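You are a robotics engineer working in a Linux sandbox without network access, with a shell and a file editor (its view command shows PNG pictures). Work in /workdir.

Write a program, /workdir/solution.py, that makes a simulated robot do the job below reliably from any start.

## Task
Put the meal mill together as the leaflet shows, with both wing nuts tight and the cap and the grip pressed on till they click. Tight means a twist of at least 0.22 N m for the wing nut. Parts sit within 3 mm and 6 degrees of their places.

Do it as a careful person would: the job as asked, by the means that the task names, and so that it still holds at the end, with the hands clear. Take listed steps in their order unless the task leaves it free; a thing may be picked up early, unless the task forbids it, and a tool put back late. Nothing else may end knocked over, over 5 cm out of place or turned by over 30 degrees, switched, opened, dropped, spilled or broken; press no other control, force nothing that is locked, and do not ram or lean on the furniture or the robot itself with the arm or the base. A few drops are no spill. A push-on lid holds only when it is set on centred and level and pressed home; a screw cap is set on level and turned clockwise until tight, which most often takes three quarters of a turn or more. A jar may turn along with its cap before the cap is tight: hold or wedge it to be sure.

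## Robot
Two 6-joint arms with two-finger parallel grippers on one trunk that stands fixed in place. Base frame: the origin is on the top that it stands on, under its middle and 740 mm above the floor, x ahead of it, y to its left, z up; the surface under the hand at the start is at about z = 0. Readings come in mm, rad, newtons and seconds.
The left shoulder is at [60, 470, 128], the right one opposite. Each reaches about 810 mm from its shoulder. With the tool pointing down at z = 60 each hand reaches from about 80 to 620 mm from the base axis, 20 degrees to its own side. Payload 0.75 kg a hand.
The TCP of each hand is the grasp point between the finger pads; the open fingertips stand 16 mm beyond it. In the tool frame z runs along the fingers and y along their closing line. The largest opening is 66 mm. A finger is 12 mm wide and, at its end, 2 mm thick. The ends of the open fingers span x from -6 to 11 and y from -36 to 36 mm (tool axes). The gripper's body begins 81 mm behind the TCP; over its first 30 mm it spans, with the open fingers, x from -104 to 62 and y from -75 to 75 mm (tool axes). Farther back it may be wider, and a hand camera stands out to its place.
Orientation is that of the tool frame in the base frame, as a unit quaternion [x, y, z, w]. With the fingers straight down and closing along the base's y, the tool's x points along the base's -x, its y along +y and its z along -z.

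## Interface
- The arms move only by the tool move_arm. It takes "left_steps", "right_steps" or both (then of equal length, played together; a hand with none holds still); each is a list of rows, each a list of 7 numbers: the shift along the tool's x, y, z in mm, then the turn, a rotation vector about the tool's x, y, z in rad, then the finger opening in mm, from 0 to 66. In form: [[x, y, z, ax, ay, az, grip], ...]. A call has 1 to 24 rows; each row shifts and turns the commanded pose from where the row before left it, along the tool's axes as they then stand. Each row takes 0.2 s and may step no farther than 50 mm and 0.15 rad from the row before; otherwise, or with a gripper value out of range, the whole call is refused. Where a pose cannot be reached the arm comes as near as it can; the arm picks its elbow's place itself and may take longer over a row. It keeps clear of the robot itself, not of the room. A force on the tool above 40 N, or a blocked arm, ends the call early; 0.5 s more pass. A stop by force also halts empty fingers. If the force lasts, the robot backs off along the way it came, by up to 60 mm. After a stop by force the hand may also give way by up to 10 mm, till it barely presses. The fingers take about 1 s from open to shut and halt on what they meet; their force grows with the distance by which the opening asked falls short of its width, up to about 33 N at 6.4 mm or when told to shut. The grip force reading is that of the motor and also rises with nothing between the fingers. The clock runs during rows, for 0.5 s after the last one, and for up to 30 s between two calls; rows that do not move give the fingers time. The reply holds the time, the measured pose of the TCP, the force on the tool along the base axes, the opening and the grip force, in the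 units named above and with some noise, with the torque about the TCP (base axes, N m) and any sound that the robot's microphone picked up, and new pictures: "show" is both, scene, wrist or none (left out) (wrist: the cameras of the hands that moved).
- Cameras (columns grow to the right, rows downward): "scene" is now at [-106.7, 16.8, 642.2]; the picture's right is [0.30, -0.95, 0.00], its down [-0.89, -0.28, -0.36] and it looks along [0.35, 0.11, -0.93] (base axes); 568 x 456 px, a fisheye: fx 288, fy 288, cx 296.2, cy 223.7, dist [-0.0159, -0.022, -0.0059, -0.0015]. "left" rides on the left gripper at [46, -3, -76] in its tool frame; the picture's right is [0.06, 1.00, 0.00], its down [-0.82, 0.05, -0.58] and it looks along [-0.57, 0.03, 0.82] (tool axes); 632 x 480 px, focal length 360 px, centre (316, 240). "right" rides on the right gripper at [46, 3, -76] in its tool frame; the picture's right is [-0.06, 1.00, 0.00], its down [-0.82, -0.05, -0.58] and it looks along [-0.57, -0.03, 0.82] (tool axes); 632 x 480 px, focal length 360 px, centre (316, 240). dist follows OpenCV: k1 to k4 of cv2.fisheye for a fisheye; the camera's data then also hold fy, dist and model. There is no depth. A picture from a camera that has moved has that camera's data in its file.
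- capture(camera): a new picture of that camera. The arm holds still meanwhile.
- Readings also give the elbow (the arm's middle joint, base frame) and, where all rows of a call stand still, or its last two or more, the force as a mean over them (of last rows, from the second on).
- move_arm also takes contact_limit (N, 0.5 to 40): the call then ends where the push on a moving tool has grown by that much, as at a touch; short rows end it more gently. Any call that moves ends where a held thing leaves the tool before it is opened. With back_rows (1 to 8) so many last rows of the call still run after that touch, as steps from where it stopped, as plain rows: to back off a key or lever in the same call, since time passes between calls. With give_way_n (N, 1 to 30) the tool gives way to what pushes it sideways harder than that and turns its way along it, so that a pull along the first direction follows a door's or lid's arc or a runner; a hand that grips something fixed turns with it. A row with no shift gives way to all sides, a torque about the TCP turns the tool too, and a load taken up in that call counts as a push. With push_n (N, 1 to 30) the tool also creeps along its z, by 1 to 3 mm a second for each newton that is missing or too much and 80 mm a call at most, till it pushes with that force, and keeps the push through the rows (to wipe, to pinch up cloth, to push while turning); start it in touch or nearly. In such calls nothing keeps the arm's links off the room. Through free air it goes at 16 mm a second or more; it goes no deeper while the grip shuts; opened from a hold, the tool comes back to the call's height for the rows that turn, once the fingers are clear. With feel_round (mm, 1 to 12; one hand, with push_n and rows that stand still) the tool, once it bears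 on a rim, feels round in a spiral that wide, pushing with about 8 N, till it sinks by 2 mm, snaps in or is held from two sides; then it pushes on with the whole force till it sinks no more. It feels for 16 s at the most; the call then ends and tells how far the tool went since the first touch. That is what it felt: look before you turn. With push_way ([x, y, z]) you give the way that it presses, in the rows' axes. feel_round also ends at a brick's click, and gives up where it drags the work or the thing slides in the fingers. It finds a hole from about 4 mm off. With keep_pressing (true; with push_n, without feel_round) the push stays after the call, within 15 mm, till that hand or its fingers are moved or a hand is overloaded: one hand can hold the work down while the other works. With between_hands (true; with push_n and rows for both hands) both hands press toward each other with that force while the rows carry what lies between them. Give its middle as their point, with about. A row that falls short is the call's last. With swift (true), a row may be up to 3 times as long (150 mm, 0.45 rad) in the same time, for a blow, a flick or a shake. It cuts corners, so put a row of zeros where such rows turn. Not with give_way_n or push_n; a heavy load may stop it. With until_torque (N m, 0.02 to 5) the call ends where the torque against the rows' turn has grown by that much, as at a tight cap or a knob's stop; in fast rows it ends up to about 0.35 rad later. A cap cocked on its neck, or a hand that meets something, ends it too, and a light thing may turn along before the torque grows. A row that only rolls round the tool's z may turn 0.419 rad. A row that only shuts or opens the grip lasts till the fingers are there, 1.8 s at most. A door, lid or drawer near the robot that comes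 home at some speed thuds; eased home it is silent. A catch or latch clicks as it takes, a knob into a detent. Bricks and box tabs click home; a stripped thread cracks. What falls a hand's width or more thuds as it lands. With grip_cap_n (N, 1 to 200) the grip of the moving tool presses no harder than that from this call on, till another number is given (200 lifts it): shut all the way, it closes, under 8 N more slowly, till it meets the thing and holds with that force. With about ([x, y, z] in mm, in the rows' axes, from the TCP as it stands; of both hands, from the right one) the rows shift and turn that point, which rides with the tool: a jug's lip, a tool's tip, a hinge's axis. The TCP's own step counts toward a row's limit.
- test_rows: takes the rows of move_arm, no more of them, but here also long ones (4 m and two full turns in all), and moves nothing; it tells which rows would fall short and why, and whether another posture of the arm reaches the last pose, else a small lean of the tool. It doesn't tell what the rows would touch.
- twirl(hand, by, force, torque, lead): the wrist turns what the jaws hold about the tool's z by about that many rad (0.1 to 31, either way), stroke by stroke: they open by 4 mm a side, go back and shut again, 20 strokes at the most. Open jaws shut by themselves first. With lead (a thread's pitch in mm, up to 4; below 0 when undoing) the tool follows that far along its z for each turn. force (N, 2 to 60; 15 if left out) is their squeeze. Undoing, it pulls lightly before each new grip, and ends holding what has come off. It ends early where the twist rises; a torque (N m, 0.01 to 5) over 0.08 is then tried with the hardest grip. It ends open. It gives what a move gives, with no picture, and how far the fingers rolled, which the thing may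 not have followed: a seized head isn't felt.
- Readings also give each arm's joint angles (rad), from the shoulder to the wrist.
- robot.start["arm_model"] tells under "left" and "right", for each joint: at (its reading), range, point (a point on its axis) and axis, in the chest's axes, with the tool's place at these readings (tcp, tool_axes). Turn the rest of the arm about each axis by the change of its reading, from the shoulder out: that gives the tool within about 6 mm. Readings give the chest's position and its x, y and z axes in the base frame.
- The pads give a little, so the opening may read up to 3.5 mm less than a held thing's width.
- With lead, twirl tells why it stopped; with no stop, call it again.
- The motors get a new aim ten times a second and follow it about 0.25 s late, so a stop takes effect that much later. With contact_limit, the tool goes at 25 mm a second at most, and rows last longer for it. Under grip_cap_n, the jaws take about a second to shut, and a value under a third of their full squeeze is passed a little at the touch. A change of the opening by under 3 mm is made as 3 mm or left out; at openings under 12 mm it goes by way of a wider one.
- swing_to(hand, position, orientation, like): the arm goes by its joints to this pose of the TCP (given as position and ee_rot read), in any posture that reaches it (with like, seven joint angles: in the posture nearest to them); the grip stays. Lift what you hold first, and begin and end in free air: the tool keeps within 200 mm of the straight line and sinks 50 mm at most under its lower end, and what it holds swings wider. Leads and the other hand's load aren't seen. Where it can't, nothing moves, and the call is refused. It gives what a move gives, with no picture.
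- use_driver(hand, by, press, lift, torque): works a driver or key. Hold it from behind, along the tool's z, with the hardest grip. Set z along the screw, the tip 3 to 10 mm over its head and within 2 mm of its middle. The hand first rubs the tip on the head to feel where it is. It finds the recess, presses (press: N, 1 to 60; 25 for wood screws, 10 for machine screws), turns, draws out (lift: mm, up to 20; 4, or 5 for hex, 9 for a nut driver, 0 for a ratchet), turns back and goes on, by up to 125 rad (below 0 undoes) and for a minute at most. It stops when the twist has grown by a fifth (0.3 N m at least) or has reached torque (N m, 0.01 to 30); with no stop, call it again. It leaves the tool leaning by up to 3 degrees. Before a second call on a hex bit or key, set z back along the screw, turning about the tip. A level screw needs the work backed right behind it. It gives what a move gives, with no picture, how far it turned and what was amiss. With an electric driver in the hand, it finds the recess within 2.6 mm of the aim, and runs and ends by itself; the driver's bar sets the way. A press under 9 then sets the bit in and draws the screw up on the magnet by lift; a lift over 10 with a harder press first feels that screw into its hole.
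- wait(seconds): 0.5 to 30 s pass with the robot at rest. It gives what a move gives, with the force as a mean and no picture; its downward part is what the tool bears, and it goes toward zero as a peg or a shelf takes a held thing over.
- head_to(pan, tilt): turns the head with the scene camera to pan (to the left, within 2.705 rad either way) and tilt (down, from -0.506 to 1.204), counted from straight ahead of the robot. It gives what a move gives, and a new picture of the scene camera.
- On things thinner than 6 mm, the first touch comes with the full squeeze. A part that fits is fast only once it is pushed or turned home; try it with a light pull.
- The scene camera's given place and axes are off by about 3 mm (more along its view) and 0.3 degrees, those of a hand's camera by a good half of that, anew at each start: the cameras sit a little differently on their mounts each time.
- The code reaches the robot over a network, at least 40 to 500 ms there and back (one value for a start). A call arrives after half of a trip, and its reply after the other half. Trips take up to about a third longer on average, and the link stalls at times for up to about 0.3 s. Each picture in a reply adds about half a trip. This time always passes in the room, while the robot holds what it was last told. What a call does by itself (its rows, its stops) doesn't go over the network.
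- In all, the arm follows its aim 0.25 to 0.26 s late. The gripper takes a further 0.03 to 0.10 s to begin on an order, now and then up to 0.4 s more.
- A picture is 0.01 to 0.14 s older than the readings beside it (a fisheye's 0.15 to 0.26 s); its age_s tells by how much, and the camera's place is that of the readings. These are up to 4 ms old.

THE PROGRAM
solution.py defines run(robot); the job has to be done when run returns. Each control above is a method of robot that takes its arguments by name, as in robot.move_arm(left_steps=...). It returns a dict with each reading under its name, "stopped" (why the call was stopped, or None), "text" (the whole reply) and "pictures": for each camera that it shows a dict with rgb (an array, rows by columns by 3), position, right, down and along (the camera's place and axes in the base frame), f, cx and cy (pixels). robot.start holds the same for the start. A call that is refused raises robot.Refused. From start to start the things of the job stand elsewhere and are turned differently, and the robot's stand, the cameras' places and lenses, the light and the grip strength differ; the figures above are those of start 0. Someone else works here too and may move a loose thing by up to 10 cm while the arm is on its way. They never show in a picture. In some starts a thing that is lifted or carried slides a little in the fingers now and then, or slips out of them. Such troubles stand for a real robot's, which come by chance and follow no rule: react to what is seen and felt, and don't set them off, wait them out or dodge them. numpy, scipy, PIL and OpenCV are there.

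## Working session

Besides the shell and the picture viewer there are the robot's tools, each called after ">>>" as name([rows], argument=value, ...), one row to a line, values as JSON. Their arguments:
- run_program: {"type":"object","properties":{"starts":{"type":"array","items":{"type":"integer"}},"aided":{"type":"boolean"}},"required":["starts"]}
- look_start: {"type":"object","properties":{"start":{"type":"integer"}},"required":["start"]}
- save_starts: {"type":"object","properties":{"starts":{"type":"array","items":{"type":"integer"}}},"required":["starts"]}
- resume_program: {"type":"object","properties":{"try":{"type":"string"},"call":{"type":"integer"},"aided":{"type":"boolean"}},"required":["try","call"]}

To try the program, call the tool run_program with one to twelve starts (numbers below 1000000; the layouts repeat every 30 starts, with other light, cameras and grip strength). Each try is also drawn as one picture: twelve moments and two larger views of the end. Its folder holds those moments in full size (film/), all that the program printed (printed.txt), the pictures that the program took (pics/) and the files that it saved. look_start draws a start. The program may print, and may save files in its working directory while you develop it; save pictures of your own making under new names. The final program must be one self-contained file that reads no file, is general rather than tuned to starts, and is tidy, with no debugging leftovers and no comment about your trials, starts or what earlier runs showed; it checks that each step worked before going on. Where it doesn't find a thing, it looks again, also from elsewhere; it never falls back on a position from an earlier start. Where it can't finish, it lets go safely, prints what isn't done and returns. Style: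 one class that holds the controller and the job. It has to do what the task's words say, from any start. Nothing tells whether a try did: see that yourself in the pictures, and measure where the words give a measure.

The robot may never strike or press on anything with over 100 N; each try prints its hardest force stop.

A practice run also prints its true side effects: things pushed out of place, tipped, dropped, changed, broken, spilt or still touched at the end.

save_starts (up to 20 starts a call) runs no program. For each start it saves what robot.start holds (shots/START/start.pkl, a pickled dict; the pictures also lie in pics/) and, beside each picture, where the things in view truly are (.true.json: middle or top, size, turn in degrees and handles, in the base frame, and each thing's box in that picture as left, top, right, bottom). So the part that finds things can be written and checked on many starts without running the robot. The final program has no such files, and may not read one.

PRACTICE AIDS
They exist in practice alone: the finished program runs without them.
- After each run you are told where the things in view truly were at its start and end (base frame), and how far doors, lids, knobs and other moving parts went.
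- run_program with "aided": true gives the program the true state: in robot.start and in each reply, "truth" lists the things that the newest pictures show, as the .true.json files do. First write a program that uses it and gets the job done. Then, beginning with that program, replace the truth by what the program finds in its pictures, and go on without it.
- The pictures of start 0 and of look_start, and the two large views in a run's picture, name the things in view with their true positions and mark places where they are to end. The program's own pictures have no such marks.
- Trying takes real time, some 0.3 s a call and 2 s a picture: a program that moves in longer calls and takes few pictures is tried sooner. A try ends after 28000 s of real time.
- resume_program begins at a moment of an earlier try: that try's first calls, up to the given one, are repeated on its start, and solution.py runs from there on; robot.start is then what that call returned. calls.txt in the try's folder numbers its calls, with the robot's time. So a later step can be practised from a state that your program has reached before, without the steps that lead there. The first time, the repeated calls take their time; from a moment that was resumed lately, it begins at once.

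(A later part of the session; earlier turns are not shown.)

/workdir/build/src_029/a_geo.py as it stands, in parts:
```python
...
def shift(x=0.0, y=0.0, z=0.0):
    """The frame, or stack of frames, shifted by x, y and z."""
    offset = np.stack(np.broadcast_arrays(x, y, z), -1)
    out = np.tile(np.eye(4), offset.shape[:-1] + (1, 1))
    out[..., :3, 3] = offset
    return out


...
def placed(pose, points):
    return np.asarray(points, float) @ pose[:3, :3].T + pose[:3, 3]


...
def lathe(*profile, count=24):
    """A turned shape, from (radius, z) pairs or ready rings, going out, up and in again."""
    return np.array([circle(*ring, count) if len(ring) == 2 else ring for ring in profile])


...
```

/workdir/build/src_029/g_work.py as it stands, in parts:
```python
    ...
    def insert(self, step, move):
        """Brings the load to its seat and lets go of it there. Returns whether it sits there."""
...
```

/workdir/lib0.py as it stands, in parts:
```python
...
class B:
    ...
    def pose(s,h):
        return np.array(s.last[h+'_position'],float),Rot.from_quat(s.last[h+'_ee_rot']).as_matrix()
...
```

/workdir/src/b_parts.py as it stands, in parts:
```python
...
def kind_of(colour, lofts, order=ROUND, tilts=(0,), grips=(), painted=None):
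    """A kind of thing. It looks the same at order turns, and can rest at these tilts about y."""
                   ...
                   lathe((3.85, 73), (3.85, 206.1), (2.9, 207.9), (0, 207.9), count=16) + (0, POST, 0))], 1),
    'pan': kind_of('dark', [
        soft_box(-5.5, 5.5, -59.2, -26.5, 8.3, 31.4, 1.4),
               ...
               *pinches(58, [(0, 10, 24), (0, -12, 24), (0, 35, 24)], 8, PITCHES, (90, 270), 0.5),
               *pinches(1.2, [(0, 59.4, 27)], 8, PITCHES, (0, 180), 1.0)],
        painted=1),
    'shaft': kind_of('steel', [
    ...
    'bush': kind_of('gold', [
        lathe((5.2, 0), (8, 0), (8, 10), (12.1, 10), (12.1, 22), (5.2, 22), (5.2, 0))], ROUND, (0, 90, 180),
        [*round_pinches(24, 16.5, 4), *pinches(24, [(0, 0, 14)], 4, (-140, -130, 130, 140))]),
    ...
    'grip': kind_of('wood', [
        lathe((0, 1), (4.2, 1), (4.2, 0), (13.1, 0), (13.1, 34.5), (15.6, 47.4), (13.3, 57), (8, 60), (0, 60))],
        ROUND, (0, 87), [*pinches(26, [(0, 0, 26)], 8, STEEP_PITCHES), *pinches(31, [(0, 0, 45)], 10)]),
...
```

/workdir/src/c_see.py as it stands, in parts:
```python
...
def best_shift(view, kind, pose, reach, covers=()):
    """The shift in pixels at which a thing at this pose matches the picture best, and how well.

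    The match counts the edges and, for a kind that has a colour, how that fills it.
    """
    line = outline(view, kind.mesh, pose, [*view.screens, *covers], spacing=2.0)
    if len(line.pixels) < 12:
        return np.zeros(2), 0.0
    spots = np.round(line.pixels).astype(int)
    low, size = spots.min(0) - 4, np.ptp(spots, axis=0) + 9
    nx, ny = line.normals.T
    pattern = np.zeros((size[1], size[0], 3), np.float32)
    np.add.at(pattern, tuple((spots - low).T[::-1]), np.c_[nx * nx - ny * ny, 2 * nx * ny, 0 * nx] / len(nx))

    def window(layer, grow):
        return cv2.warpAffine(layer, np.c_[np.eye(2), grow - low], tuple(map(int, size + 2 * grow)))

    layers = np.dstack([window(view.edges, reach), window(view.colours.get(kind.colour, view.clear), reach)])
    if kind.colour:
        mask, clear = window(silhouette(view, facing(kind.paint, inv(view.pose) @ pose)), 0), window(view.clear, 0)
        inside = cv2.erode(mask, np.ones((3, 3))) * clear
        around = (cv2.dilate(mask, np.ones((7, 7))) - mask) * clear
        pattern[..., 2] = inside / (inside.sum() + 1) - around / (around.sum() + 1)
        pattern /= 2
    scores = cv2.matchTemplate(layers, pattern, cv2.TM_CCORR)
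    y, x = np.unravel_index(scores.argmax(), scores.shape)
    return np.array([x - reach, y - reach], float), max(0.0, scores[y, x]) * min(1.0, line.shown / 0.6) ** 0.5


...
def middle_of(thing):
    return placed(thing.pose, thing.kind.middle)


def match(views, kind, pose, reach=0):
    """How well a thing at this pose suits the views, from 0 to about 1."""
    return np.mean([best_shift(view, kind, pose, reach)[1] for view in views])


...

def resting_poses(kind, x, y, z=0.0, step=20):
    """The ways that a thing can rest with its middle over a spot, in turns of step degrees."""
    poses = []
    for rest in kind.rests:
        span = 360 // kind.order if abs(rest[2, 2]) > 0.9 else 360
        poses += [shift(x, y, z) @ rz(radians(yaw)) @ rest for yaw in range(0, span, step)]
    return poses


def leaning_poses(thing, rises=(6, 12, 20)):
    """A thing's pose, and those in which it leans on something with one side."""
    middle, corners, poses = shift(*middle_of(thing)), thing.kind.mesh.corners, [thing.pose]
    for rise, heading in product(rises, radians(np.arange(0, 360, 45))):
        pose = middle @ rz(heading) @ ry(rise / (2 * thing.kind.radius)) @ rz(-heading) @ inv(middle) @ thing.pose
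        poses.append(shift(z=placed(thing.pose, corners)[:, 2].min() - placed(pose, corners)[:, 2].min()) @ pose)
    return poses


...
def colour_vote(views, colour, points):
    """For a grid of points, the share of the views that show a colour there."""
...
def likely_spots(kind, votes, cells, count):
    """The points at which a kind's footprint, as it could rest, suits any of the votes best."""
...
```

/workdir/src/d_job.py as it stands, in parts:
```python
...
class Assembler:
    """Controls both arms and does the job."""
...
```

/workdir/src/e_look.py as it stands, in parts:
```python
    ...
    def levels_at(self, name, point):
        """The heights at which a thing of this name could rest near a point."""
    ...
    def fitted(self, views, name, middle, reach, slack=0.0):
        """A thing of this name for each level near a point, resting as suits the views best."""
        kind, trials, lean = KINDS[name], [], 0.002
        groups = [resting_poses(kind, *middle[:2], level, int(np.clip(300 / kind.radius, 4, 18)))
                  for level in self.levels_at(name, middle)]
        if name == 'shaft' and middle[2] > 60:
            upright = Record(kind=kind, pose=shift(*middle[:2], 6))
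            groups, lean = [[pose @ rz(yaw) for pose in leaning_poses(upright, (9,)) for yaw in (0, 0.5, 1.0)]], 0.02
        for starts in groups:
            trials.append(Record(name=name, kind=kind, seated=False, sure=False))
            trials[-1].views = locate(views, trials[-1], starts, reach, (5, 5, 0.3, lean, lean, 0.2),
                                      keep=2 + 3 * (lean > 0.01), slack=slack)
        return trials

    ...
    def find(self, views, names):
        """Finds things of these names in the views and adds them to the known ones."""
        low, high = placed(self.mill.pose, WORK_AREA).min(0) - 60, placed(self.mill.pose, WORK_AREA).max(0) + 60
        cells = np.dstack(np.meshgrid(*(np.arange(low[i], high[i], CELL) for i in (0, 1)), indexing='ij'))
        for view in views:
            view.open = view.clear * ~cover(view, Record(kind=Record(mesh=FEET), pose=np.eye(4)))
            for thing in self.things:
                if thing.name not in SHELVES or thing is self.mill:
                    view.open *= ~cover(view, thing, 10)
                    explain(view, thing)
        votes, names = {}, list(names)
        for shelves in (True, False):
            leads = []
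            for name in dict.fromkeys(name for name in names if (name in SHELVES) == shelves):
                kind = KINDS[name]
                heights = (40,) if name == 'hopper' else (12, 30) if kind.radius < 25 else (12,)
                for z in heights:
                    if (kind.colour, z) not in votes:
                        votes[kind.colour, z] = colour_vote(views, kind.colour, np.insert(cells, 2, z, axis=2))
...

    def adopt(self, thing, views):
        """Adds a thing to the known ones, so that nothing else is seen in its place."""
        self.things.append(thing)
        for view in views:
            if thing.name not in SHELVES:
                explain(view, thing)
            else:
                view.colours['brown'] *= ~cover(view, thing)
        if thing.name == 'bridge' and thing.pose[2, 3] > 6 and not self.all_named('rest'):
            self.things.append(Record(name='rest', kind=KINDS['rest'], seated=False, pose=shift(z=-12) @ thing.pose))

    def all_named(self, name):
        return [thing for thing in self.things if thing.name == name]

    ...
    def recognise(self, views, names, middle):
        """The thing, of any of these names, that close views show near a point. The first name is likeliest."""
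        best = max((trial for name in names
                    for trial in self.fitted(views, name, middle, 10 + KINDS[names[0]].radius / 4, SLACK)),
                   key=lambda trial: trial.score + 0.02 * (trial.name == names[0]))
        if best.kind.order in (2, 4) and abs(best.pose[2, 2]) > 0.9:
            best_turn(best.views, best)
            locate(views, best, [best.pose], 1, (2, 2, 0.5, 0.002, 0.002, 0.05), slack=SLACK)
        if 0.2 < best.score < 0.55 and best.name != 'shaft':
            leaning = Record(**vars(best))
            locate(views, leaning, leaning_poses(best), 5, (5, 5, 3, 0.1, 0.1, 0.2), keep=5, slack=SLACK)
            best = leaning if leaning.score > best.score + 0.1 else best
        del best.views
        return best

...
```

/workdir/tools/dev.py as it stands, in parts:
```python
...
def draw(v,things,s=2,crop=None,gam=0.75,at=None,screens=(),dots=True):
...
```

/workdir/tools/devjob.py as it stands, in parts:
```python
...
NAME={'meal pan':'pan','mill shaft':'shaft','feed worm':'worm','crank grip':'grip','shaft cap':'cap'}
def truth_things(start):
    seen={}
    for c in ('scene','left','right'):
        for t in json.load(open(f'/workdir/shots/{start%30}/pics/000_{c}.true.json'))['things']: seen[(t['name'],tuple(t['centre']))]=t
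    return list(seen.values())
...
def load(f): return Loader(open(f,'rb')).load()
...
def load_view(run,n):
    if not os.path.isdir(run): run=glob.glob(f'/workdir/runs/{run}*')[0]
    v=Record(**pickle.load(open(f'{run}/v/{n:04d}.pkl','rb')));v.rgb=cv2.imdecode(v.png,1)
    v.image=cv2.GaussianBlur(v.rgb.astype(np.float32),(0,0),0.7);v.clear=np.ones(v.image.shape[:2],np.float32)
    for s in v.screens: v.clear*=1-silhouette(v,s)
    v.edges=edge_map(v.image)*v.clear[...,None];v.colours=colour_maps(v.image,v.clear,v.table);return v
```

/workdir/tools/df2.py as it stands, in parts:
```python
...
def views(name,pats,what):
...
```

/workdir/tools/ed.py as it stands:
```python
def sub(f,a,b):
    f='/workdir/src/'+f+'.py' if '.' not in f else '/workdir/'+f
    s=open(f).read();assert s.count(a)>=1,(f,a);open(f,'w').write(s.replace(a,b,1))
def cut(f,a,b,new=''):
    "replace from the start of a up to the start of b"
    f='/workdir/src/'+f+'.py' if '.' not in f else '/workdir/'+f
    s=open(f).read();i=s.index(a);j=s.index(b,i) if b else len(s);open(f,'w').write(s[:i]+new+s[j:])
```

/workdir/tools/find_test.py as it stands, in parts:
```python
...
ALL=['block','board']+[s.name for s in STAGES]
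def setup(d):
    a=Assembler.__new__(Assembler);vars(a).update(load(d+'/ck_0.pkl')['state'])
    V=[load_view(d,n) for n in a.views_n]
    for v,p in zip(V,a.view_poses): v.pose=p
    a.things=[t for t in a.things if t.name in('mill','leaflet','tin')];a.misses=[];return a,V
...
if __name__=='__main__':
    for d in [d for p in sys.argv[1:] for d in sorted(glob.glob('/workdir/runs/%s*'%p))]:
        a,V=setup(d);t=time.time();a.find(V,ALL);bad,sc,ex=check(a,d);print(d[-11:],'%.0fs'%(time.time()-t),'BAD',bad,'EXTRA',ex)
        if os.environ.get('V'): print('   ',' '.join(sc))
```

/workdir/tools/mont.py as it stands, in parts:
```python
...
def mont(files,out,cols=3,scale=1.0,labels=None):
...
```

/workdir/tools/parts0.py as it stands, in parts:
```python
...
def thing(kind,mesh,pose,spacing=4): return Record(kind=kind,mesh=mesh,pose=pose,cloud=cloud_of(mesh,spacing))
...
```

View /workdir/view/a.png

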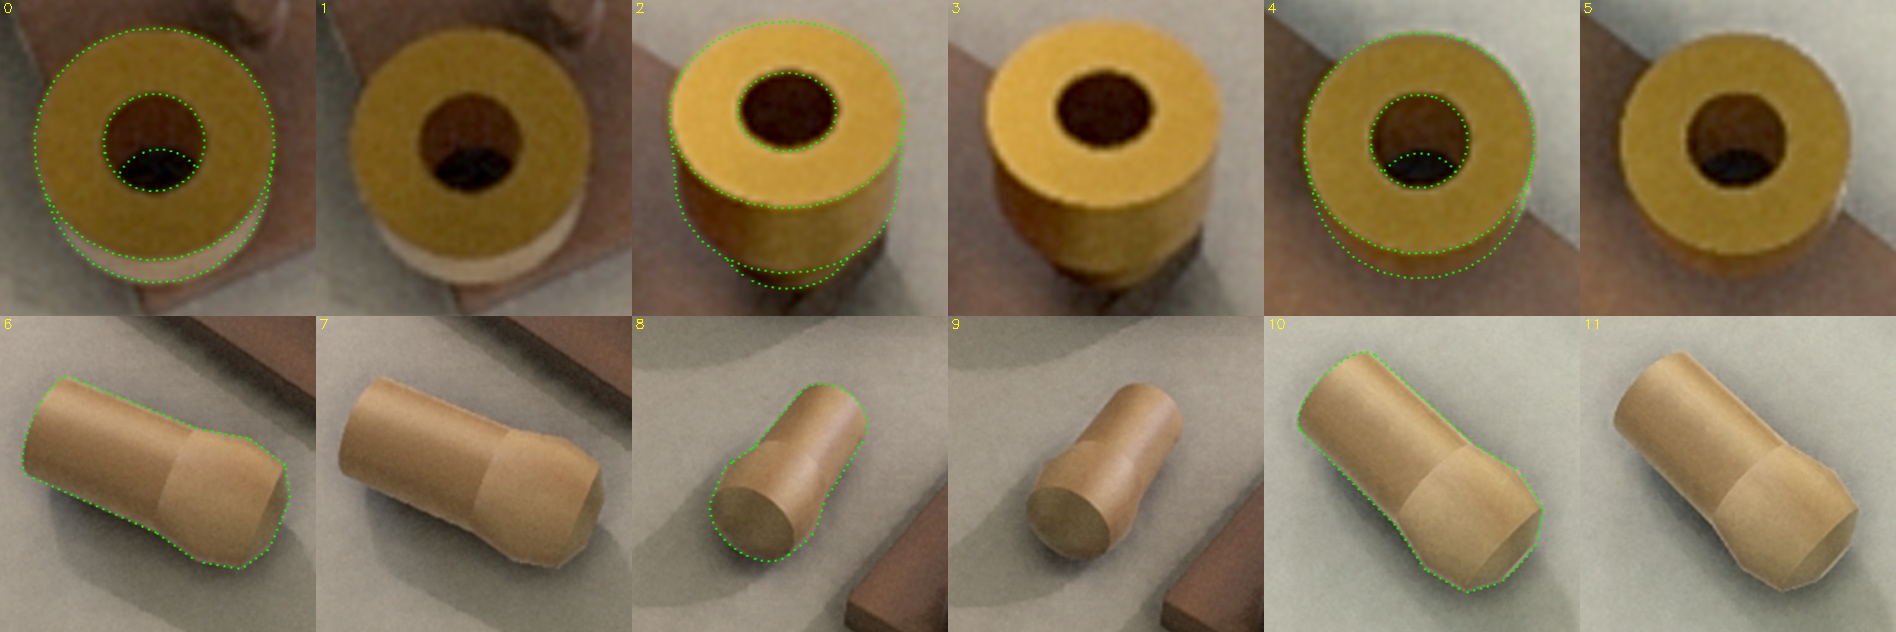

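```bash
cd /workdir; export OMP_NUM_THREADS=1 OPENBLAS_NUM_THREADS=1; python - <<'E'
import sys;sys.path.insert(0,'tools')
from ed import *
sub('b_parts',"lathe((5.2, 0), (8, 0), (8, 10), (12.1, 10), (12.1, 22), (5.2, 22), (5.2, 0))","lathe((5.1, 0), (7.8, 0), (7.8, 10), (12, 10), (12, 22), (5.1, 22), (5.1, 0))")
sub('b_parts',"(13.1, 0), (13.1, 34.5), (15.6, 47.4), (13.3, 57), (8, 60), (0, 60)","(13, 0), (13.1, 34), (15.5, 46), (13, 55.8), (6.5, 59.7), (0, 59.7)")
E
cat > tools/leads.py <<'E'
from find_test import *
d=glob.glob('/workdir/runs/'+sys.argv[1]+'*')[0];a,V=setup(d);w=a.weigh;want=sys.argv[2:]
def weigh(views,name,middle):
    r=w(views,name,middle)
    if name in want: print(name,middle.round(),'->',middle_of(r.thing).round() if r.score else '',round(r.thing.pose[2,2],1) if r.score else '','%.2f'%r.score,[round(float(best_shift(v,r.thing.kind,r.thing.pose,3)[1]),2) for v in r.views] if r.score else '',[v.n for v in r.views] if r.score else '')
    return r
a.weigh=weigh;a.find(V,ALL);print([(t.name,middle_of(t).round(),round(t.score,2)) for t in a.things if t.name in want]);print([(t['name'],t['centre'],t['tilt']) for t in truth_things(int(d.split('start')[-1])) if NAME.get(t['name'],t['name']) in want])
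E
python tools/leads.py 030_start0 spacer cap & python tools/leads.py 030_start4 spacer > /tmp/l2.txt; wait; cat /tmp/l2.txt
```

```text
spacer [ 154. -294.   10.] -> [ 153. -294.   10.] 1.0 0.73 [0.69, 0.71, 0.75, 0.75] [72, 70, 63, 16]
spacer [328.  72.  10.] -> [326.  69.  10.] 1.0 0.51 [0.44, 0.48, 0.5, 0.63] [16, 22, 11, 20]
spacer [553. -75.  10.] -> [555. -77.   9.] 0.0 0.38 [0.36, 0.4, 0.28, 0.47] [18, 32, 65, 16]
spacer [484.   9.  10.] -> [484.  11.   9.] 0.0 0.42 [0.41, 0.29, 0.54, 0.44] [18, 34, 16, 32]
spacer [ 292. -225.   10.] -> [ 284. -220.    9.] 0.0 0.24 [0.34, 0.25, 0.18, 0.2] [70, 26, 36, 30]
spacer [ 196. -183.   10.] -> [ 206. -183.    9.] 0.0 0.17 [0.47, 0.07, 0.0, 0.12] [46, 26, 44, 40]
spacer [193. -96.  10.] -> [191. -91.   9.] -0.0 0.25 [0.4, 0.17, 0.3, 0.14] [38, 40, 44, 24]
spacer [ 175. -210.   10.] -> [ 178. -212.    9.] -0.0 0.33 [0.58, 0.18, 0.16, 0.38] [72, 26, 44, 40]
spacer [529. -39.  10.] -> [532. -39.   9.] 0.0 0.32 [0.36, 0.28, 0.32, 0.32] [34, 18, 32, 16]
cap [328.  72.  10.] -> [328.  70.  10.] 0.0 0.46 [0.47, 0.4, 0.43, 0.54] [16, 22, 11, 20]
cap [ 154. -294.   10.] -> [ 154. -294.   10.] 1.0 0.90 [0.88, 0.87, 0.93, 0.9] [72, 70, 63, 16]
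cap [553. -75.  10.] -> [555. -77.  10.] 0.0 0.38 [0.36, 0.44, 0.25, 0.47] [18, 32, 65, 16]
cap [484.   9.  10.] -> [485.  10.  10.] 0.0 0.48 [0.43, 0.35, 0.58, 0.55] [18, 34, 16, 32]
cap [ 292. -225.   10.] -> [ 285. -220.   10.] 0.0 0.29 [0.4, 0.23, 0.21, 0.31] [70, 26, 36, 30]
cap [ 196. -183.   10.] -> [ 206. -183.   10.] 0.0 0.23 [0.55, 0.1, 0.04, 0.25] [46, 26, 44, 40]
cap [193. -96.  10.] -> [188. -94.  10.] -0.0 0.32 [0.35, 0.3, 0.35, 0.29] [38, 40, 44, 24]
cap [ 175. -213.   10.] -> [ 178. -212.   10.] 0.0 0.38 [0.57, 0.22, 0.26, 0.48] [72, 44, 26, 40]
cap [  46. -159.   10.] -> [  39. -155.   10.] 0.0 0.31 [0.33, 0.25, 0.32, 0.33] [72, 13, 63, 34]
[('cap', array([ 154., -294.,   10.]), np.float32(0.9)), ('spacer', array([326.,  69.,  10.]), np.float32(0.51))]
[('spacer', [325.0, 68.0, 10.0], 0), ('spacer', [267.0, 361.0, 22.0], 0), ('shaft cap', [152.0, -295.0, 10.0], 0)]
spacer [ 464. -333.   10.] -> [ 463. -335.    9.] -0.0 0.54 [0.66, 0.63, 0.42, 0.43] [64, 66, 19, 41]
spacer [188. 219.  10.] -> [188. 220.  10.] 1.0 0.79 [0.74, 0.82, 0.85, 0.76] [55, 9, 48, 41]
spacer [ 152. -288.   10.] -> [ 148. -290.    9.] -0.0 0.44 [0.49, 0.49, 0.45, 0.33] [71, 73, 69, 62]
spacer [134. -63.  10.] -> [127. -60.   9.] -0.0 0.25 [0.36, 0.23, 0.14, 0.27] [45, 39, 37, 19]
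spacer [284. 231.  10.] -> [288. 238.  10.] 1.0 0.28 [0.29, 0.19, 0.25, 0.4] [9, 48, 50, 41]
spacer [440. -87.  10.] -> [435. -84.   9.] -0.0 0.32 [0.39, 0.33, 0.31, 0.26] [31, 15, 43, 13]
spacer [ 527. -123.   10.] -> [ 534. -120.    9.] -0.0 0.24 [0.3, 0.24, 0.25, 0.15] [33, 31, 15, 43]
spacer [ 263. -273.   10.] -> [ 264. -277.    9.] 0.0 0.32 [0.45, 0.23, 0.27, 0.31] [69, 43, 35, 45]
spacer [116. -69.  10.] -> [111. -72.  10.] 1.0 0.21 [0.22, 0.07, 0.25, 0.29] [45, 39, 37, 25]
[('spacer', array([188., 220.,  10.]), np.float32(0.79)), ('spacer', array([288., 238.,  10.]), np.float32(0.25))]
[('spacer', [186.0, 219.0, 10.0], 0), ('spacer', [280.0, 232.0, 8.0], 90)]
```

```bash
cd /workdir; export OMP_NUM_THREADS=1 OPENBLAS_NUM_THREADS=1; cat > tools/ishow.py <<'E'
"ishow.py run:name:index ..."
from devjob import *
ims=[]
for arg in sys.argv[1:]:
    r,name,i=arg.split(':');d=glob.glob('/workdir/runs/'+r+'*')[0]
    a=Assembler.__new__(Assembler);vars(a).update(load(d+'/ck_0.pkl')['state']);n,P,m,N=[b for b in pickle.load(open(d+'/book.pkl','rb')) if b[0]==name][int(i)]
    V=[load_view(d,k) for k in N];b=a.recognise(V,[n],m);print(arg,b.score,b.fit,middle_of(b),placed(P,b.kind.middle))
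    T=[t for t in a.things if t.name in SHELVES]
    for v in V:
        ims+=[draw(v,[b,*T],3,316,at=m),draw(v,[],3,316,at=m,dots=False)]
        w=Record(**vars(v));w.rgb=(np.dstack([v.colours['dark'],v.colours['brown'],norm(v.edges,axis=2)])*255).astype(np.uint8);ims.append(draw(w,[],3,316,at=m,gam=1))
mont(ims,'view/a.png',6)
E
python tools/ishow.py 030_start4:spacer:1 030_start18:spacer:1 030_start18:crank:0
```

```text
030_start4:spacer:1 0.36867221985270743 0.44096407 [290.99 223.94   8.82] [280. 232.   8.]
030_start18:spacer:1 0.444312204604033 0.5623569 [429.42 434.01   9.92] [434. 430.  10.]
030_start18:crank:0 0.46448781877057466 0.56059897 [183.48 105.37  22.27] [184.05 101.99  22.9 ]
```

View /workdir/view/a.png

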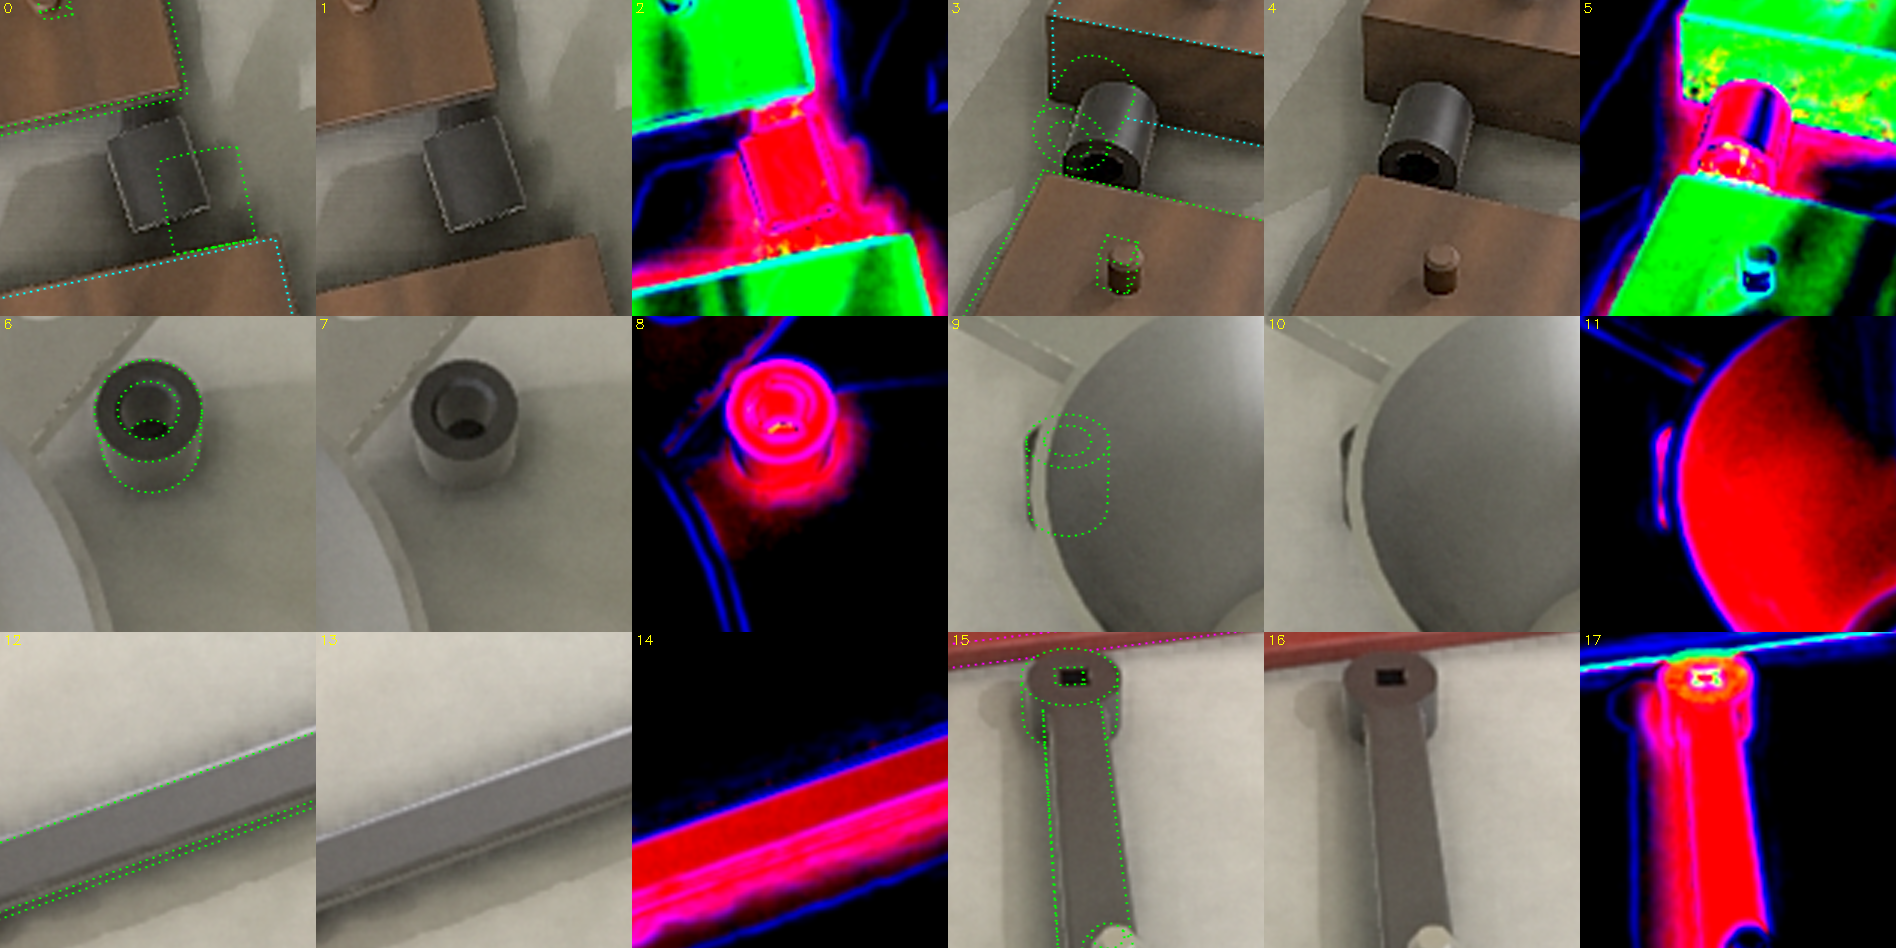

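```bash
cd /workdir; export OMP_NUM_THREADS=1 OPENBLAS_NUM_THREADS=1; python - <<'E'
import sys;sys.path.insert(0,'tools')
from ed import *
sub('e_look',"""        best = max((trial for name in names
                    for trial in self.fitted(views, name, middle, 10 + KINDS[names[0]].radius / 4, SLACK)),
""","""        best = max((trial for name, way in product(names, (1, -1))
                    for trial in self.fitted(views[::way], name, middle, 12 + KINDS[names[0]].radius / 4, SLACK)),
""")
cut('e_look',"        votes, names = {}, list(names)","    def adopt(",'''        names = list(names)
        for shelves, least in ((True, 0.2), (False, 0.4), (False, 0.2)):
            leads = self.leads(views, [name for name in names if (name in SHELVES) == shelves], cells)
            while True:
                lead = max((t for t in leads if t.name in names and t.score > least),
                           key=lambda t: t.score, default=None)
                if lead is None:
                    break
                thing, before = lead.thing, lead.score
                lead.score = thing.score = match(lead.views, thing.kind, thing.pose, 3) - lead.doubt
                if lead.score > before - 0.01:
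                    self.adopt(thing, views)
                    names.remove(thing.name)
                    lead.score = 0.0

    def leads(self, views, names, cells):
        """Things of these names, weighed at the spots where their colours show."""
        votes, leads = {}, []
        for name in dict.fromkeys(names):
            kind = KINDS[name]
            heights = (40,) if name == 'hopper' else (12, 30) if kind.radius < 25 else (12,)
            for z in heights:
                if (kind.colour, z) not in votes:
                    votes[kind.colour, z] = colour_vote(views, kind.colour, np.insert(cells, 2, z, axis=2))
            spots = likely_spots(kind, [votes[kind.colour, z] for z in heights], cells, 7)
            if name == 'shaft':
                spots[:0] = [placed(t.pose, (0, y, 104)) for t in self.all_named('block') for y in (-30, 30)]
            for number, spot in enumerate(spots):
                leads.append(self.weigh(views, name, spot))
                if kind.radius > 60 and number and max(t.score for t in leads if t.name == name) > 0.42:
                    break
        return leads

''')
E
(python tools/insp_test.py 030 > /tmp/i1.txt 2>&1; python tools/find_test.py 029 >/tmp/f2.txt 2>&1 ) & python tools/find_test.py 030 028 025 2>&1 | sed 's/EXTRA.*//' | cut -c1-300; wait; sed 's/EXTRA.*//' /tmp/f2.txt; cat /tmp/i1.txt
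```

```text
/030_start0 22s BAD [] 
030_start12 30s BAD ['pan off 9 tilt 0/0 sc 0.36'] 
030_start18 21s BAD ['ring burr off 7 tilt 0/0 sc 0.43', 'hopper off 7 tilt 0/0 sc 0.43', 'bridge off 7 tilt 0/0 sc 0.83'] 
030_start28 20s BAD [] 
/030_start4 28s BAD ['spacer off 92 tilt 0/90 sc 0.79'] 
/030_start9 24s BAD [] 
/028_start0 23s BAD [] 
/028_start1 20s BAD ['spacer off 7 tilt 0/0 sc 0.61', 'crank off 9 tilt 0/0 sc 0.43'] 
/028_start2 27s BAD ['cone burr off 2 tilt 180/0 sc 0.30'] 
/025_start1 26s BAD ['pan off 9 tilt 0/0 sc 0.36', 'crank off 8 tilt 0/0 sc 0.44', 'cap off 484 tilt 0/0 sc 0.86'] 
025_start15 34s BAD ['pan off 7 tilt 0/0 sc 0.31', 'spacer off 125 tilt 0/0 sc 0.76'] 
/025_start3 29s BAD ['pan off 36 tilt 0/0 sc 0.28'] 
/025_start7 34s BAD ['shaft off 8 tilt 2/0 sc 0.34'] 
/029_start0 28s BAD [] 
/029_start1 21s BAD ['pan off 9 tilt 0/0 sc 0.41', 'bush off 7 tilt 0/0 sc 0.55', 'crank off 10 tilt 0/0 sc 0.44', 'cap off 485 tilt 0/0 sc 0.87'] 
029_start13 31s BAD ['crank off 7 tilt 0/0 sc 0.41', 'wing nut off 9 tilt 90/90 sc 0.70'] 
/029_start2 21s BAD ['cone burr off 312 tilt 104/0 sc 0.39'] 
/029_start4 27s BAD ['spacer off 8 tilt 90/90 sc 0.34'] 
/029_start7 25s BAD [] 
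/030_start0 32s worm 0.64/0.66 e3 (bush 0.53) | setti 0.84/0.83 e2 | cap 0.87/0.88 e2 | cone  0.62/0.65 e2 | bridg 0.74/0.73 e4 | pan 0.58/0.63 e2 | ring  0.60/0.74 e2 | crank 0.53/0.69 e4 | space 0.61/0.66 e2 (cap 0.48) | hoppe 0.46/0.65 e2 | wing  0.72/0.80 e1 | !!grip 0.63/0.73 e3 ax89 | space 0.64/0.76 e3 (cap 0.51) | bush 0.79/0.92 e3 | wing  0.73/0.73 e3
030_start12 31s setti 0.84/0.89 e2 | crank 0.59/0.75 e2 | bridg 0.82/0.85 e3 | ring  0.61/0.71 e2 | cap 0.70/0.79 e2 | worm 0.75/0.78 e1 | cone  0.64/0.73 e3 | pan 0.59/0.67 e2 | wing  0.70/0.79 e4 | space 0.69/0.84 e3 | space 0.75/0.77 e4 (cap 0.58) | hoppe 0.51/0.72 e4 | bush 0.78/0.83 e5 | !!grip 0.68/0.74 e4 ax90 | wing  0.78/0.80 e4
030_start18 31s ring  0.61/0.78 e5 | setti 0.79/0.83 e3 | pan 0.66/0.79 e6 | cone  0.65/0.77 e2 | bridg 0.82/0.87 e6 | cap 0.78/0.96 e2 | crank 0.47/0.55 e3 | worm 0.71/0.76 e5 | !!hoppe 0.06/0.09 e40 yaw-8 ( 0.00) | space 0.60/0.69 e6 (cap 0.46) | bush 0.83/0.88 e4 | !!space 0.44/0.56 e6 (cap 0.37) | wing  0.77/0.78 e6 ax5 | !!grip 0.57/0.61 e6 ax88 | !!wing  0.67/0.64 e7
030_start28 32s worm 0.70/0.75 e4 (bush 0.62) | pan 0.62/0.66 e4 | ring  0.59/0.76 e4 | cap 0.85/0.92 e4 | crank 0.58/0.74 e4 | bridg 0.83/0.91 e3 | setti 0.78/0.79 e4 | cone  0.71/0.78 e3 | !!grip 0.70/0.78 e4 ax90 | wing  0.73/0.79 e2 | bush 0.82/0.89 e2 | hoppe 0.60/0.78 e4 | space 0.76/0.81 e2 (cap 0.60) | wing  0.79/0.86 e2 | space 0.68/0.84 e3 (cap 0.57)
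/030_start4 31s ring  0.62/0.76 e2 | cap 0.71/0.87 e1 | crank 0.53/0.75 e1 | bridg 0.80/0.88 e2 | setti 0.86/0.89 e0 | pan 0.62/0.82 e1 | cone  0.75/0.83 e1 | bush 0.83/0.93 e1 | worm 0.74/0.84 e1 | wing  0.80/0.86 e2 | hoppe 0.59/0.78 e2 | space 0.76/0.83 e3 | space 0.53/0.81 e2 ax179 (cap 0.40) | wing  0.76/0.78 e3 | !!grip 0.75/0.84 e2 ax91
/030_start9 32s ring  0.49/0.63 e5 (cone 0.31) | !!setti 0.72/0.69 e7 | cap 0.76/0.84 e5 | pan 0.56/0.66 e5 | !!bridg 0.76/0.78 e6 | crank 0.53/0.58 e5 | !!worm 0.63/0.64 e4 (bush 0.59) | cone  0.60/0.62 e3 yaw5 | wing  0.79/0.78 e2 | bush 0.77/0.91 e1 | hoppe 0.61/0.82 e4 | wing  0.71/0.79 e1 | !!grip 0.69/0.74 e3 ax90 | space 0.77/0.84 e3 (cap 0.62) | space 0.76/0.88 e4 (cap 0.57)
```

```bash
cd /workdir; export OMP_NUM_THREADS=1 OPENBLAS_NUM_THREADS=1; (python tools/leads.py 030_start4 spacer | tail -9; python tools/leads.py 025_start15 spacer | tail -9;  python tools/leads.py 029_start1/ cap | tail -3) > /tmp/l1.txt & (python tools/leads.py 029_start2 'cone burr'; python tools/leads.py 025_start3 pan) > /tmp/l2.txt; wait; cat /tmp/l1.txt /tmp/l2.txt
```

```text
spacer [ 227. -378.   10.] -> [ 220. -382.    9.] 0.0 0.31 [0.37, 0.29, 0.25, 0.34] [62, 71, 73, 64]
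spacer [284. 231.  10.] -> [288. 238.  10.] 1.0 0.25 [0.29, 0.19, 0.25, 0.28] [9, 48, 50, 41]
spacer [410. 216.  10.] -> [412. 217.   9.] -0.0 0.24 [0.33, 0.27, 0.17, 0.19] [9, 50, 13, 11]
spacer [440. 192.  10.] -> [442. 199.   9.] 0.0 0.27 [0.4, 0.23, 0.28, 0.19] [50, 13, 9, 11]
spacer [ 644. -411.   10.] -> [ 636. -416.    9.] 0.0 0.15 [0.16, 0.15] [64, 66]
spacer [ 611. -408.   10.] -> [ 611. -414.    9.] 0.0 0.24 [0.24, 0.22, 0.26] [64, 66, 62]
spacer [398. 201.  10.] -> [392. 198.   9.] 0.0 0.17 [0.24, 0.11, 0.12, 0.21] [9, 13, 50, 11]
[('spacer', array([188., 220.,  10.]), np.float32(0.79)), ('spacer', array([ 220., -382.,    9.]), np.float32(0.31))]
[('spacer', [186.0, 219.0, 10.0], 0), ('spacer', [280.0, 232.0, 8.0], 90)]
spacer [154. 174.  10.] -> [153. 174.  10.] 1.0 0.76 [0.76, 0.76, 0.75, 0.75] [27, 25, 42, 11]
spacer [517.  99.  10.] -> [518.  99.  10.] 1.0 0.67 [0.62, 0.67, 0.68, 0.7] [45, 22, 11, 20]
spacer [280. 177.  10.] -> [279. 174.  10.] 1.0 0.78 [0.77, 0.75, 0.82, 0.79] [42, 20, 13, 22]
spacer [ 115. -327.   10.] -> [ 109. -332.    9.] -0.0 0.37 [0.49, 0.38, 0.24] [70, 63, 11]
spacer [ 361. -174.   10.] -> [ 361. -184.    9.] 0.0 0.23 [0.27, 0.28, 0.24, 0.13] [22, 47, 40, 30]
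spacer [ 220. -330.   10.] -> [ 221. -331.    9.] 0.0 0.33 [0.41, 0.37, 0.29, 0.24] [63, 70, 65, 11]
spacer [256. -93.  10.] -> [255. -96.   9.] -0.0 0.30 [0.29, 0.29, 0.27, 0.33] [38, 40, 42, 36]
[('spacer', array([153., 174.,  10.]), np.float32(0.76)), ('spacer', array([518.,  99.,  10.]), np.float32(0.67))]
[('spacer', [150.0, 178.0, 10.0], 0), ('spacer', [277.0, 179.0, 10.0], 0)]
cone burr [ 294. -156.   17.] -> [ 291. -160.   17.] -1.0 0.32 [0.57, 0.32, 0.26, 0.15] [33, 23, 21, 45]
cone burr [ 270. -501.   17.] -> [ 268. -489.   17.] -0.2 0.26 [0.34, 0.31, 0.14] [61, 67, 15]
cone burr [ 384. -327.   17.] -> [ 388. -335.   17.] -0.2 0.30 [0.42, 0.24, 0.26, 0.29] [63, 21, 41, 15]
cone burr [381. 141.  17.] -> [380. 133.  17.] -1.0 0.20 [0.54, 0.25, 0.02, 0.0] [13, 11, 9, 17]
cone burr [ 522. -321.   17.] -> [ 514. -323.   17.] -0.2 0.27 [0.39, 0.31, 0.22, 0.14] [63, 67, 37, 19]
cone burr [ 522. -228.   17.] -> [ 520. -230.   17.] -0.2 0.26 [0.38, 0.21, 0.2, 0.23] [63, 31, 23, 67]
cone burr [ 300. -477.   17.] -> [ 290. -475.   17.] -0.2 0.21 [0.29, 0.19, 0.23, 0.13] [61, 63, 67, 15]
cone burr [ 294. -156.   17.] -> [ 291. -160.   17.] -1.0 0.32 [0.57, 0.32, 0.26, 0.15] [33, 23, 21, 45]
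cone burr [384. 141.  17.] -> [380. 138.  17.] -0.2 0.39 [0.51, 0.39, 0.34, 0.34] [13, 11, 9, 17]
cone burr [ 651. -417.   17.] -> [ 633. -417.   17.] -0.2 0.20 [0.23, 0.17] [67, 63]
cone burr [ 675. -426.   17.] -> [ 663. -427.   17.] -1.0 0.13 [0.15, 0.11] [67, 63]
cone burr [ 279. -495.   17.] -> [ 284. -493.   17.] -0.2 0.17 [0.42, 0.08, 0.0] [61, 67, 15]
cone burr [ 699. -414.   17.] -> [ 712. -416.   17.] -0.2 0.09 [0.09] [67]
cone burr [ 624. -417.   17.] -> [ 633. -416.   17.] -0.2 0.16 [0.23, 0.08, 0.17] [67, 61, 63]
[('cone burr', array([380., 138.,  17.]), np.float32(0.39))]
[('cone burr', [289.0, -160.0, 17.0], 0)]
pan [ 335. -306.   17.] -> [ 351. -287.   17.] 1.0 0.16 [0.21, 0.13, 0.22, 0.09] [63, 68, 66, 70]
pan [ 311. -345.   17.] -> [ 289. -363.   17.] 1.0 0.18 [0.25, 0.24, 0.14, 0.07] [63, 66, 68, 70]
pan [389. 198.  17.] -> [388. 214.  17.] 1.0 0.15 [0.19, 0.06, 0.24, 0.1] [9, 13, 23, 37]
pan [ 194. -174.   17.] -> [ 207. -179.   17.] 1.0 0.28 [0.29, 0.28, 0.26, 0.28] [46, 17, 40, 42]
pan [431. 219.  17.] -> [427. 218.  17.] 1.0 0.15 [0.26, 0.04, 0.22, 0.09] [13, 44, 52, 17]
pan [365. 237.  17.] -> [365. 226.  17.] 1.0 0.11 [0.32, 0.07, 0.03, 0.0] [13, 49, 52, 37]
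pan [ 254. -132.   17.] -> [ 243. -141.   17.] 1.0 0.26 [0.3, 0.23, 0.29, 0.21] [33, 19, 42, 46]
pan [389. 198.  17.] -> [388. 214.  17.] 1.0 0.15 [0.19, 0.06, 0.24, 0.1] [9, 13, 23, 37]
pan [ 194. -174.   17.] -> [ 207. -179.   17.] 1.0 0.28 [0.29, 0.28, 0.26, 0.28] [46, 17, 40, 42]
pan [431. 219.  17.] -> [427. 218.  17.] 1.0 0.15 [0.26, 0.04, 0.22, 0.09] [13, 44, 52, 17]
pan [365. 237.  17.] -> [365. 226.  17.] 1.0 0.11 [0.32, 0.07, 0.03, 0.0] [13, 49, 52, 37]
pan [ 254. -132.   17.] -> [ 243. -141.   17.] 1.0 0.26 [0.3, 0.23, 0.29, 0.21] [33, 19, 42, 46]
pan [ 197. -126.   17.] -> [ 220. -114.   17.] 1.0 0.14 [0.21, 0.05, 0.15, 0.14] [40, 46, 19, 31]
pan [407. 258.  17.] -> [418. 239.  17.] 1.0 0.16 [0.29, 0.07, 0.08, 0.19] [52, 49, 37, 15]
[('pan', array([ 207., -179.,   17.]), np.float32(0.28))]
[('meal pan', [226.0, -148.0, 17.0], 0)]Traceback (most recent call last):
  File "/workdir/tools/leads.py", line 2, in <module>
    d=glob.glob('/workdir/runs/'+sys.argv[1]+'*')[0];a,V=setup(d);w=a.weigh;want=sys.argv[2:]
                                                         ~~~~~^^^
  File "/workdir/tools/find_test.py", line 4, in setup
    a=Assembler.__new__(Assembler);vars(a).update(load(d+'/ck_0.pkl')['state'])
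                                                  ~~~~^^^^^^^^^^^^^^^
  File "/workdir/tools/devjob.py", line 36, in load
    def load(f): return Loader(open(f,'rb')).load()
                               ~~~~^^^^^^^^
NotADirectoryError: [Errno 20] Not a directory: '/workdir/runs/029_start1/log.txt/ck_0.pkl'
```

```bash
cd /workdir; export OMP_NUM_THREADS=1 OPENBLAS_NUM_THREADS=1; python - <<'E'
import sys;sys.path.insert(0,'tools')
from ed import *
cut('c_see',"def resting_poses","def leaning_poses",'''def resting_poses(kind, x, y, z=0.0, step=20, rests=None):
    """The ways that a thing can rest with its middle over a spot, in turns of step degrees."""
    poses = []
    for rest in rests or kind.rests:
        span = 360 // kind.order if abs(rest[2, 2]) > 0.9 else 360
        poses += [shift(x, y, z) @ rz(radians(yaw)) @ rest for yaw in range(0, span, step)]
    return poses


''')
sub('e_look',"""        groups = [resting_poses(kind, *middle[:2], level, int(np.clip(300 / kind.radius, 4, 18)))
                  for level in self.levels_at(name, middle)]""","""        groups = [resting_poses(kind, *middle[:2], level, int(np.clip(300 / kind.radius, 4, 18)), [rest])
                  for level in self.levels_at(name, middle) for rest in kind.rests]""")
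sub('e_look','''"""A thing of this name for each level near a point, resting as suits the views best."""''','''"""A thing of this name for each way in which it can rest near a point, fitted to the views."""''')
sub('c_see',"""        pattern[..., 2] = inside / (inside.sum() + 1) - around / (around.sum() + 1)
        pattern /= 2
""","""        pattern[..., 2] = inside / (inside.sum() + 1) - around / (around.sum() + 1)
        pattern *= np.float32([0.62, 0.62, 0.38])
""")
sub('b_parts',"'pan': kind_of('dark', [","'pan': kind_of('steel', [")
sub('b_parts',"""(0, 59.4, 27)], 8, PITCHES, (0, 180), 1.0)],
        painted=1),""","""(0, 59, 27)], 8, PITCHES, (0, 180), 1.0)]),""")
E
sed -i "s/print('   ',' '.join(sc))/print('   ',' '.join(s for s in sc if float(s[-4:])<0.45))/" tools/find_test.py
(V=1 python tools/find_test.py 029 028 >/tmp/f2.txt 2>&1 ) & V=1 python tools/find_test.py 030 025 2>&1 | sed 's/EXTRA.*//' | cut -c1-300; wait; sed 's/EXTRA.*//' /tmp/f2.txt
```

```text
/030_start0 24s BAD [] 
    shaf 0.41
030_start12 19s BAD ['pan off 30 tilt 0/0 sc 0.47'] 
    ring 0.44 hopp 0.43
030_start18 22s BAD ['pan off 36 tilt 0/0 sc 0.44', 'ring burr off 7 tilt 0/0 sc 0.43', 'bridge off 7 tilt 0/0 sc 0.81'] 
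    pan 0.44 ring 0.43 spac 0.40 cran 0.41
030_start28 19s BAD [] 
    cran 0.42
/030_start4 18s BAD ['pan off 31 tilt 0/0 sc 0.44', 'spacer off 92 tilt 0/90 sc 0.79'] 
    pan 0.44 shaf 0.43 ring 0.43 hopp 0.43
/030_start9 20s BAD [] 
    pan 0.42 ring 0.42
/025_start1 22s BAD ['crank off 9 tilt 0/0 sc 0.41'] 
    pan 0.44 shaf 0.41 cran 0.41
025_start15 28s BAD ['pan off 27 tilt 0/0 sc 0.47'] 
    shaf 0.37 ring 0.39
/025_start3 18s BAD ['pan off 32 tilt 0/0 sc 0.46', 'spacer off 396 tilt 0/0 sc 0.49', 'cap off 553 tilt 0/0 sc 0.88'] 
    ring 0.42 hopp 0.41
/025_start7 33s BAD ['pan off 26 tilt 0/0 sc 0.46', 'shaft off 8 tilt 2/0 sc 0.32'] 
    shaf 0.32 hopp 0.39 cran 0.43
/029_start0 20s BAD [] 
    hopp 0.43
/029_start1 20s BAD ['bush off 7 tilt 0/0 sc 0.50', 'crank off 10 tilt 0/0 sc 0.42'] 
    shaf 0.41 cran 0.42
029_start13 32s BAD ['crank off 7 tilt 0/0 sc 0.40', 'wing nut off 9 tilt 90/90 sc 0.66'] 
    shaf 0.34 cran 0.40
/029_start2 19s BAD [] 
    shaf 0.44
/029_start4 21s BAD ['pan off 29 tilt 0/0 sc 0.40', 'spacer off 93 tilt 0/90 sc 0.79'] 
    pan 0.40 hopp 0.43
/029_start7 25s BAD ['pan off 26 tilt 0/0 sc 0.45'] 
    hopp 0.37 cran 0.44
/028_start0 24s BAD [] 
    shaf 0.40
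/028_start1 20s BAD ['spacer off 7 tilt 0/0 sc 0.59', 'crank off 9 tilt 0/0 sc 0.41'] 
    shaf 0.42 cran 0.41
/028_start2 26s BAD [] 
    pan 0.43 shaf 0.39
```

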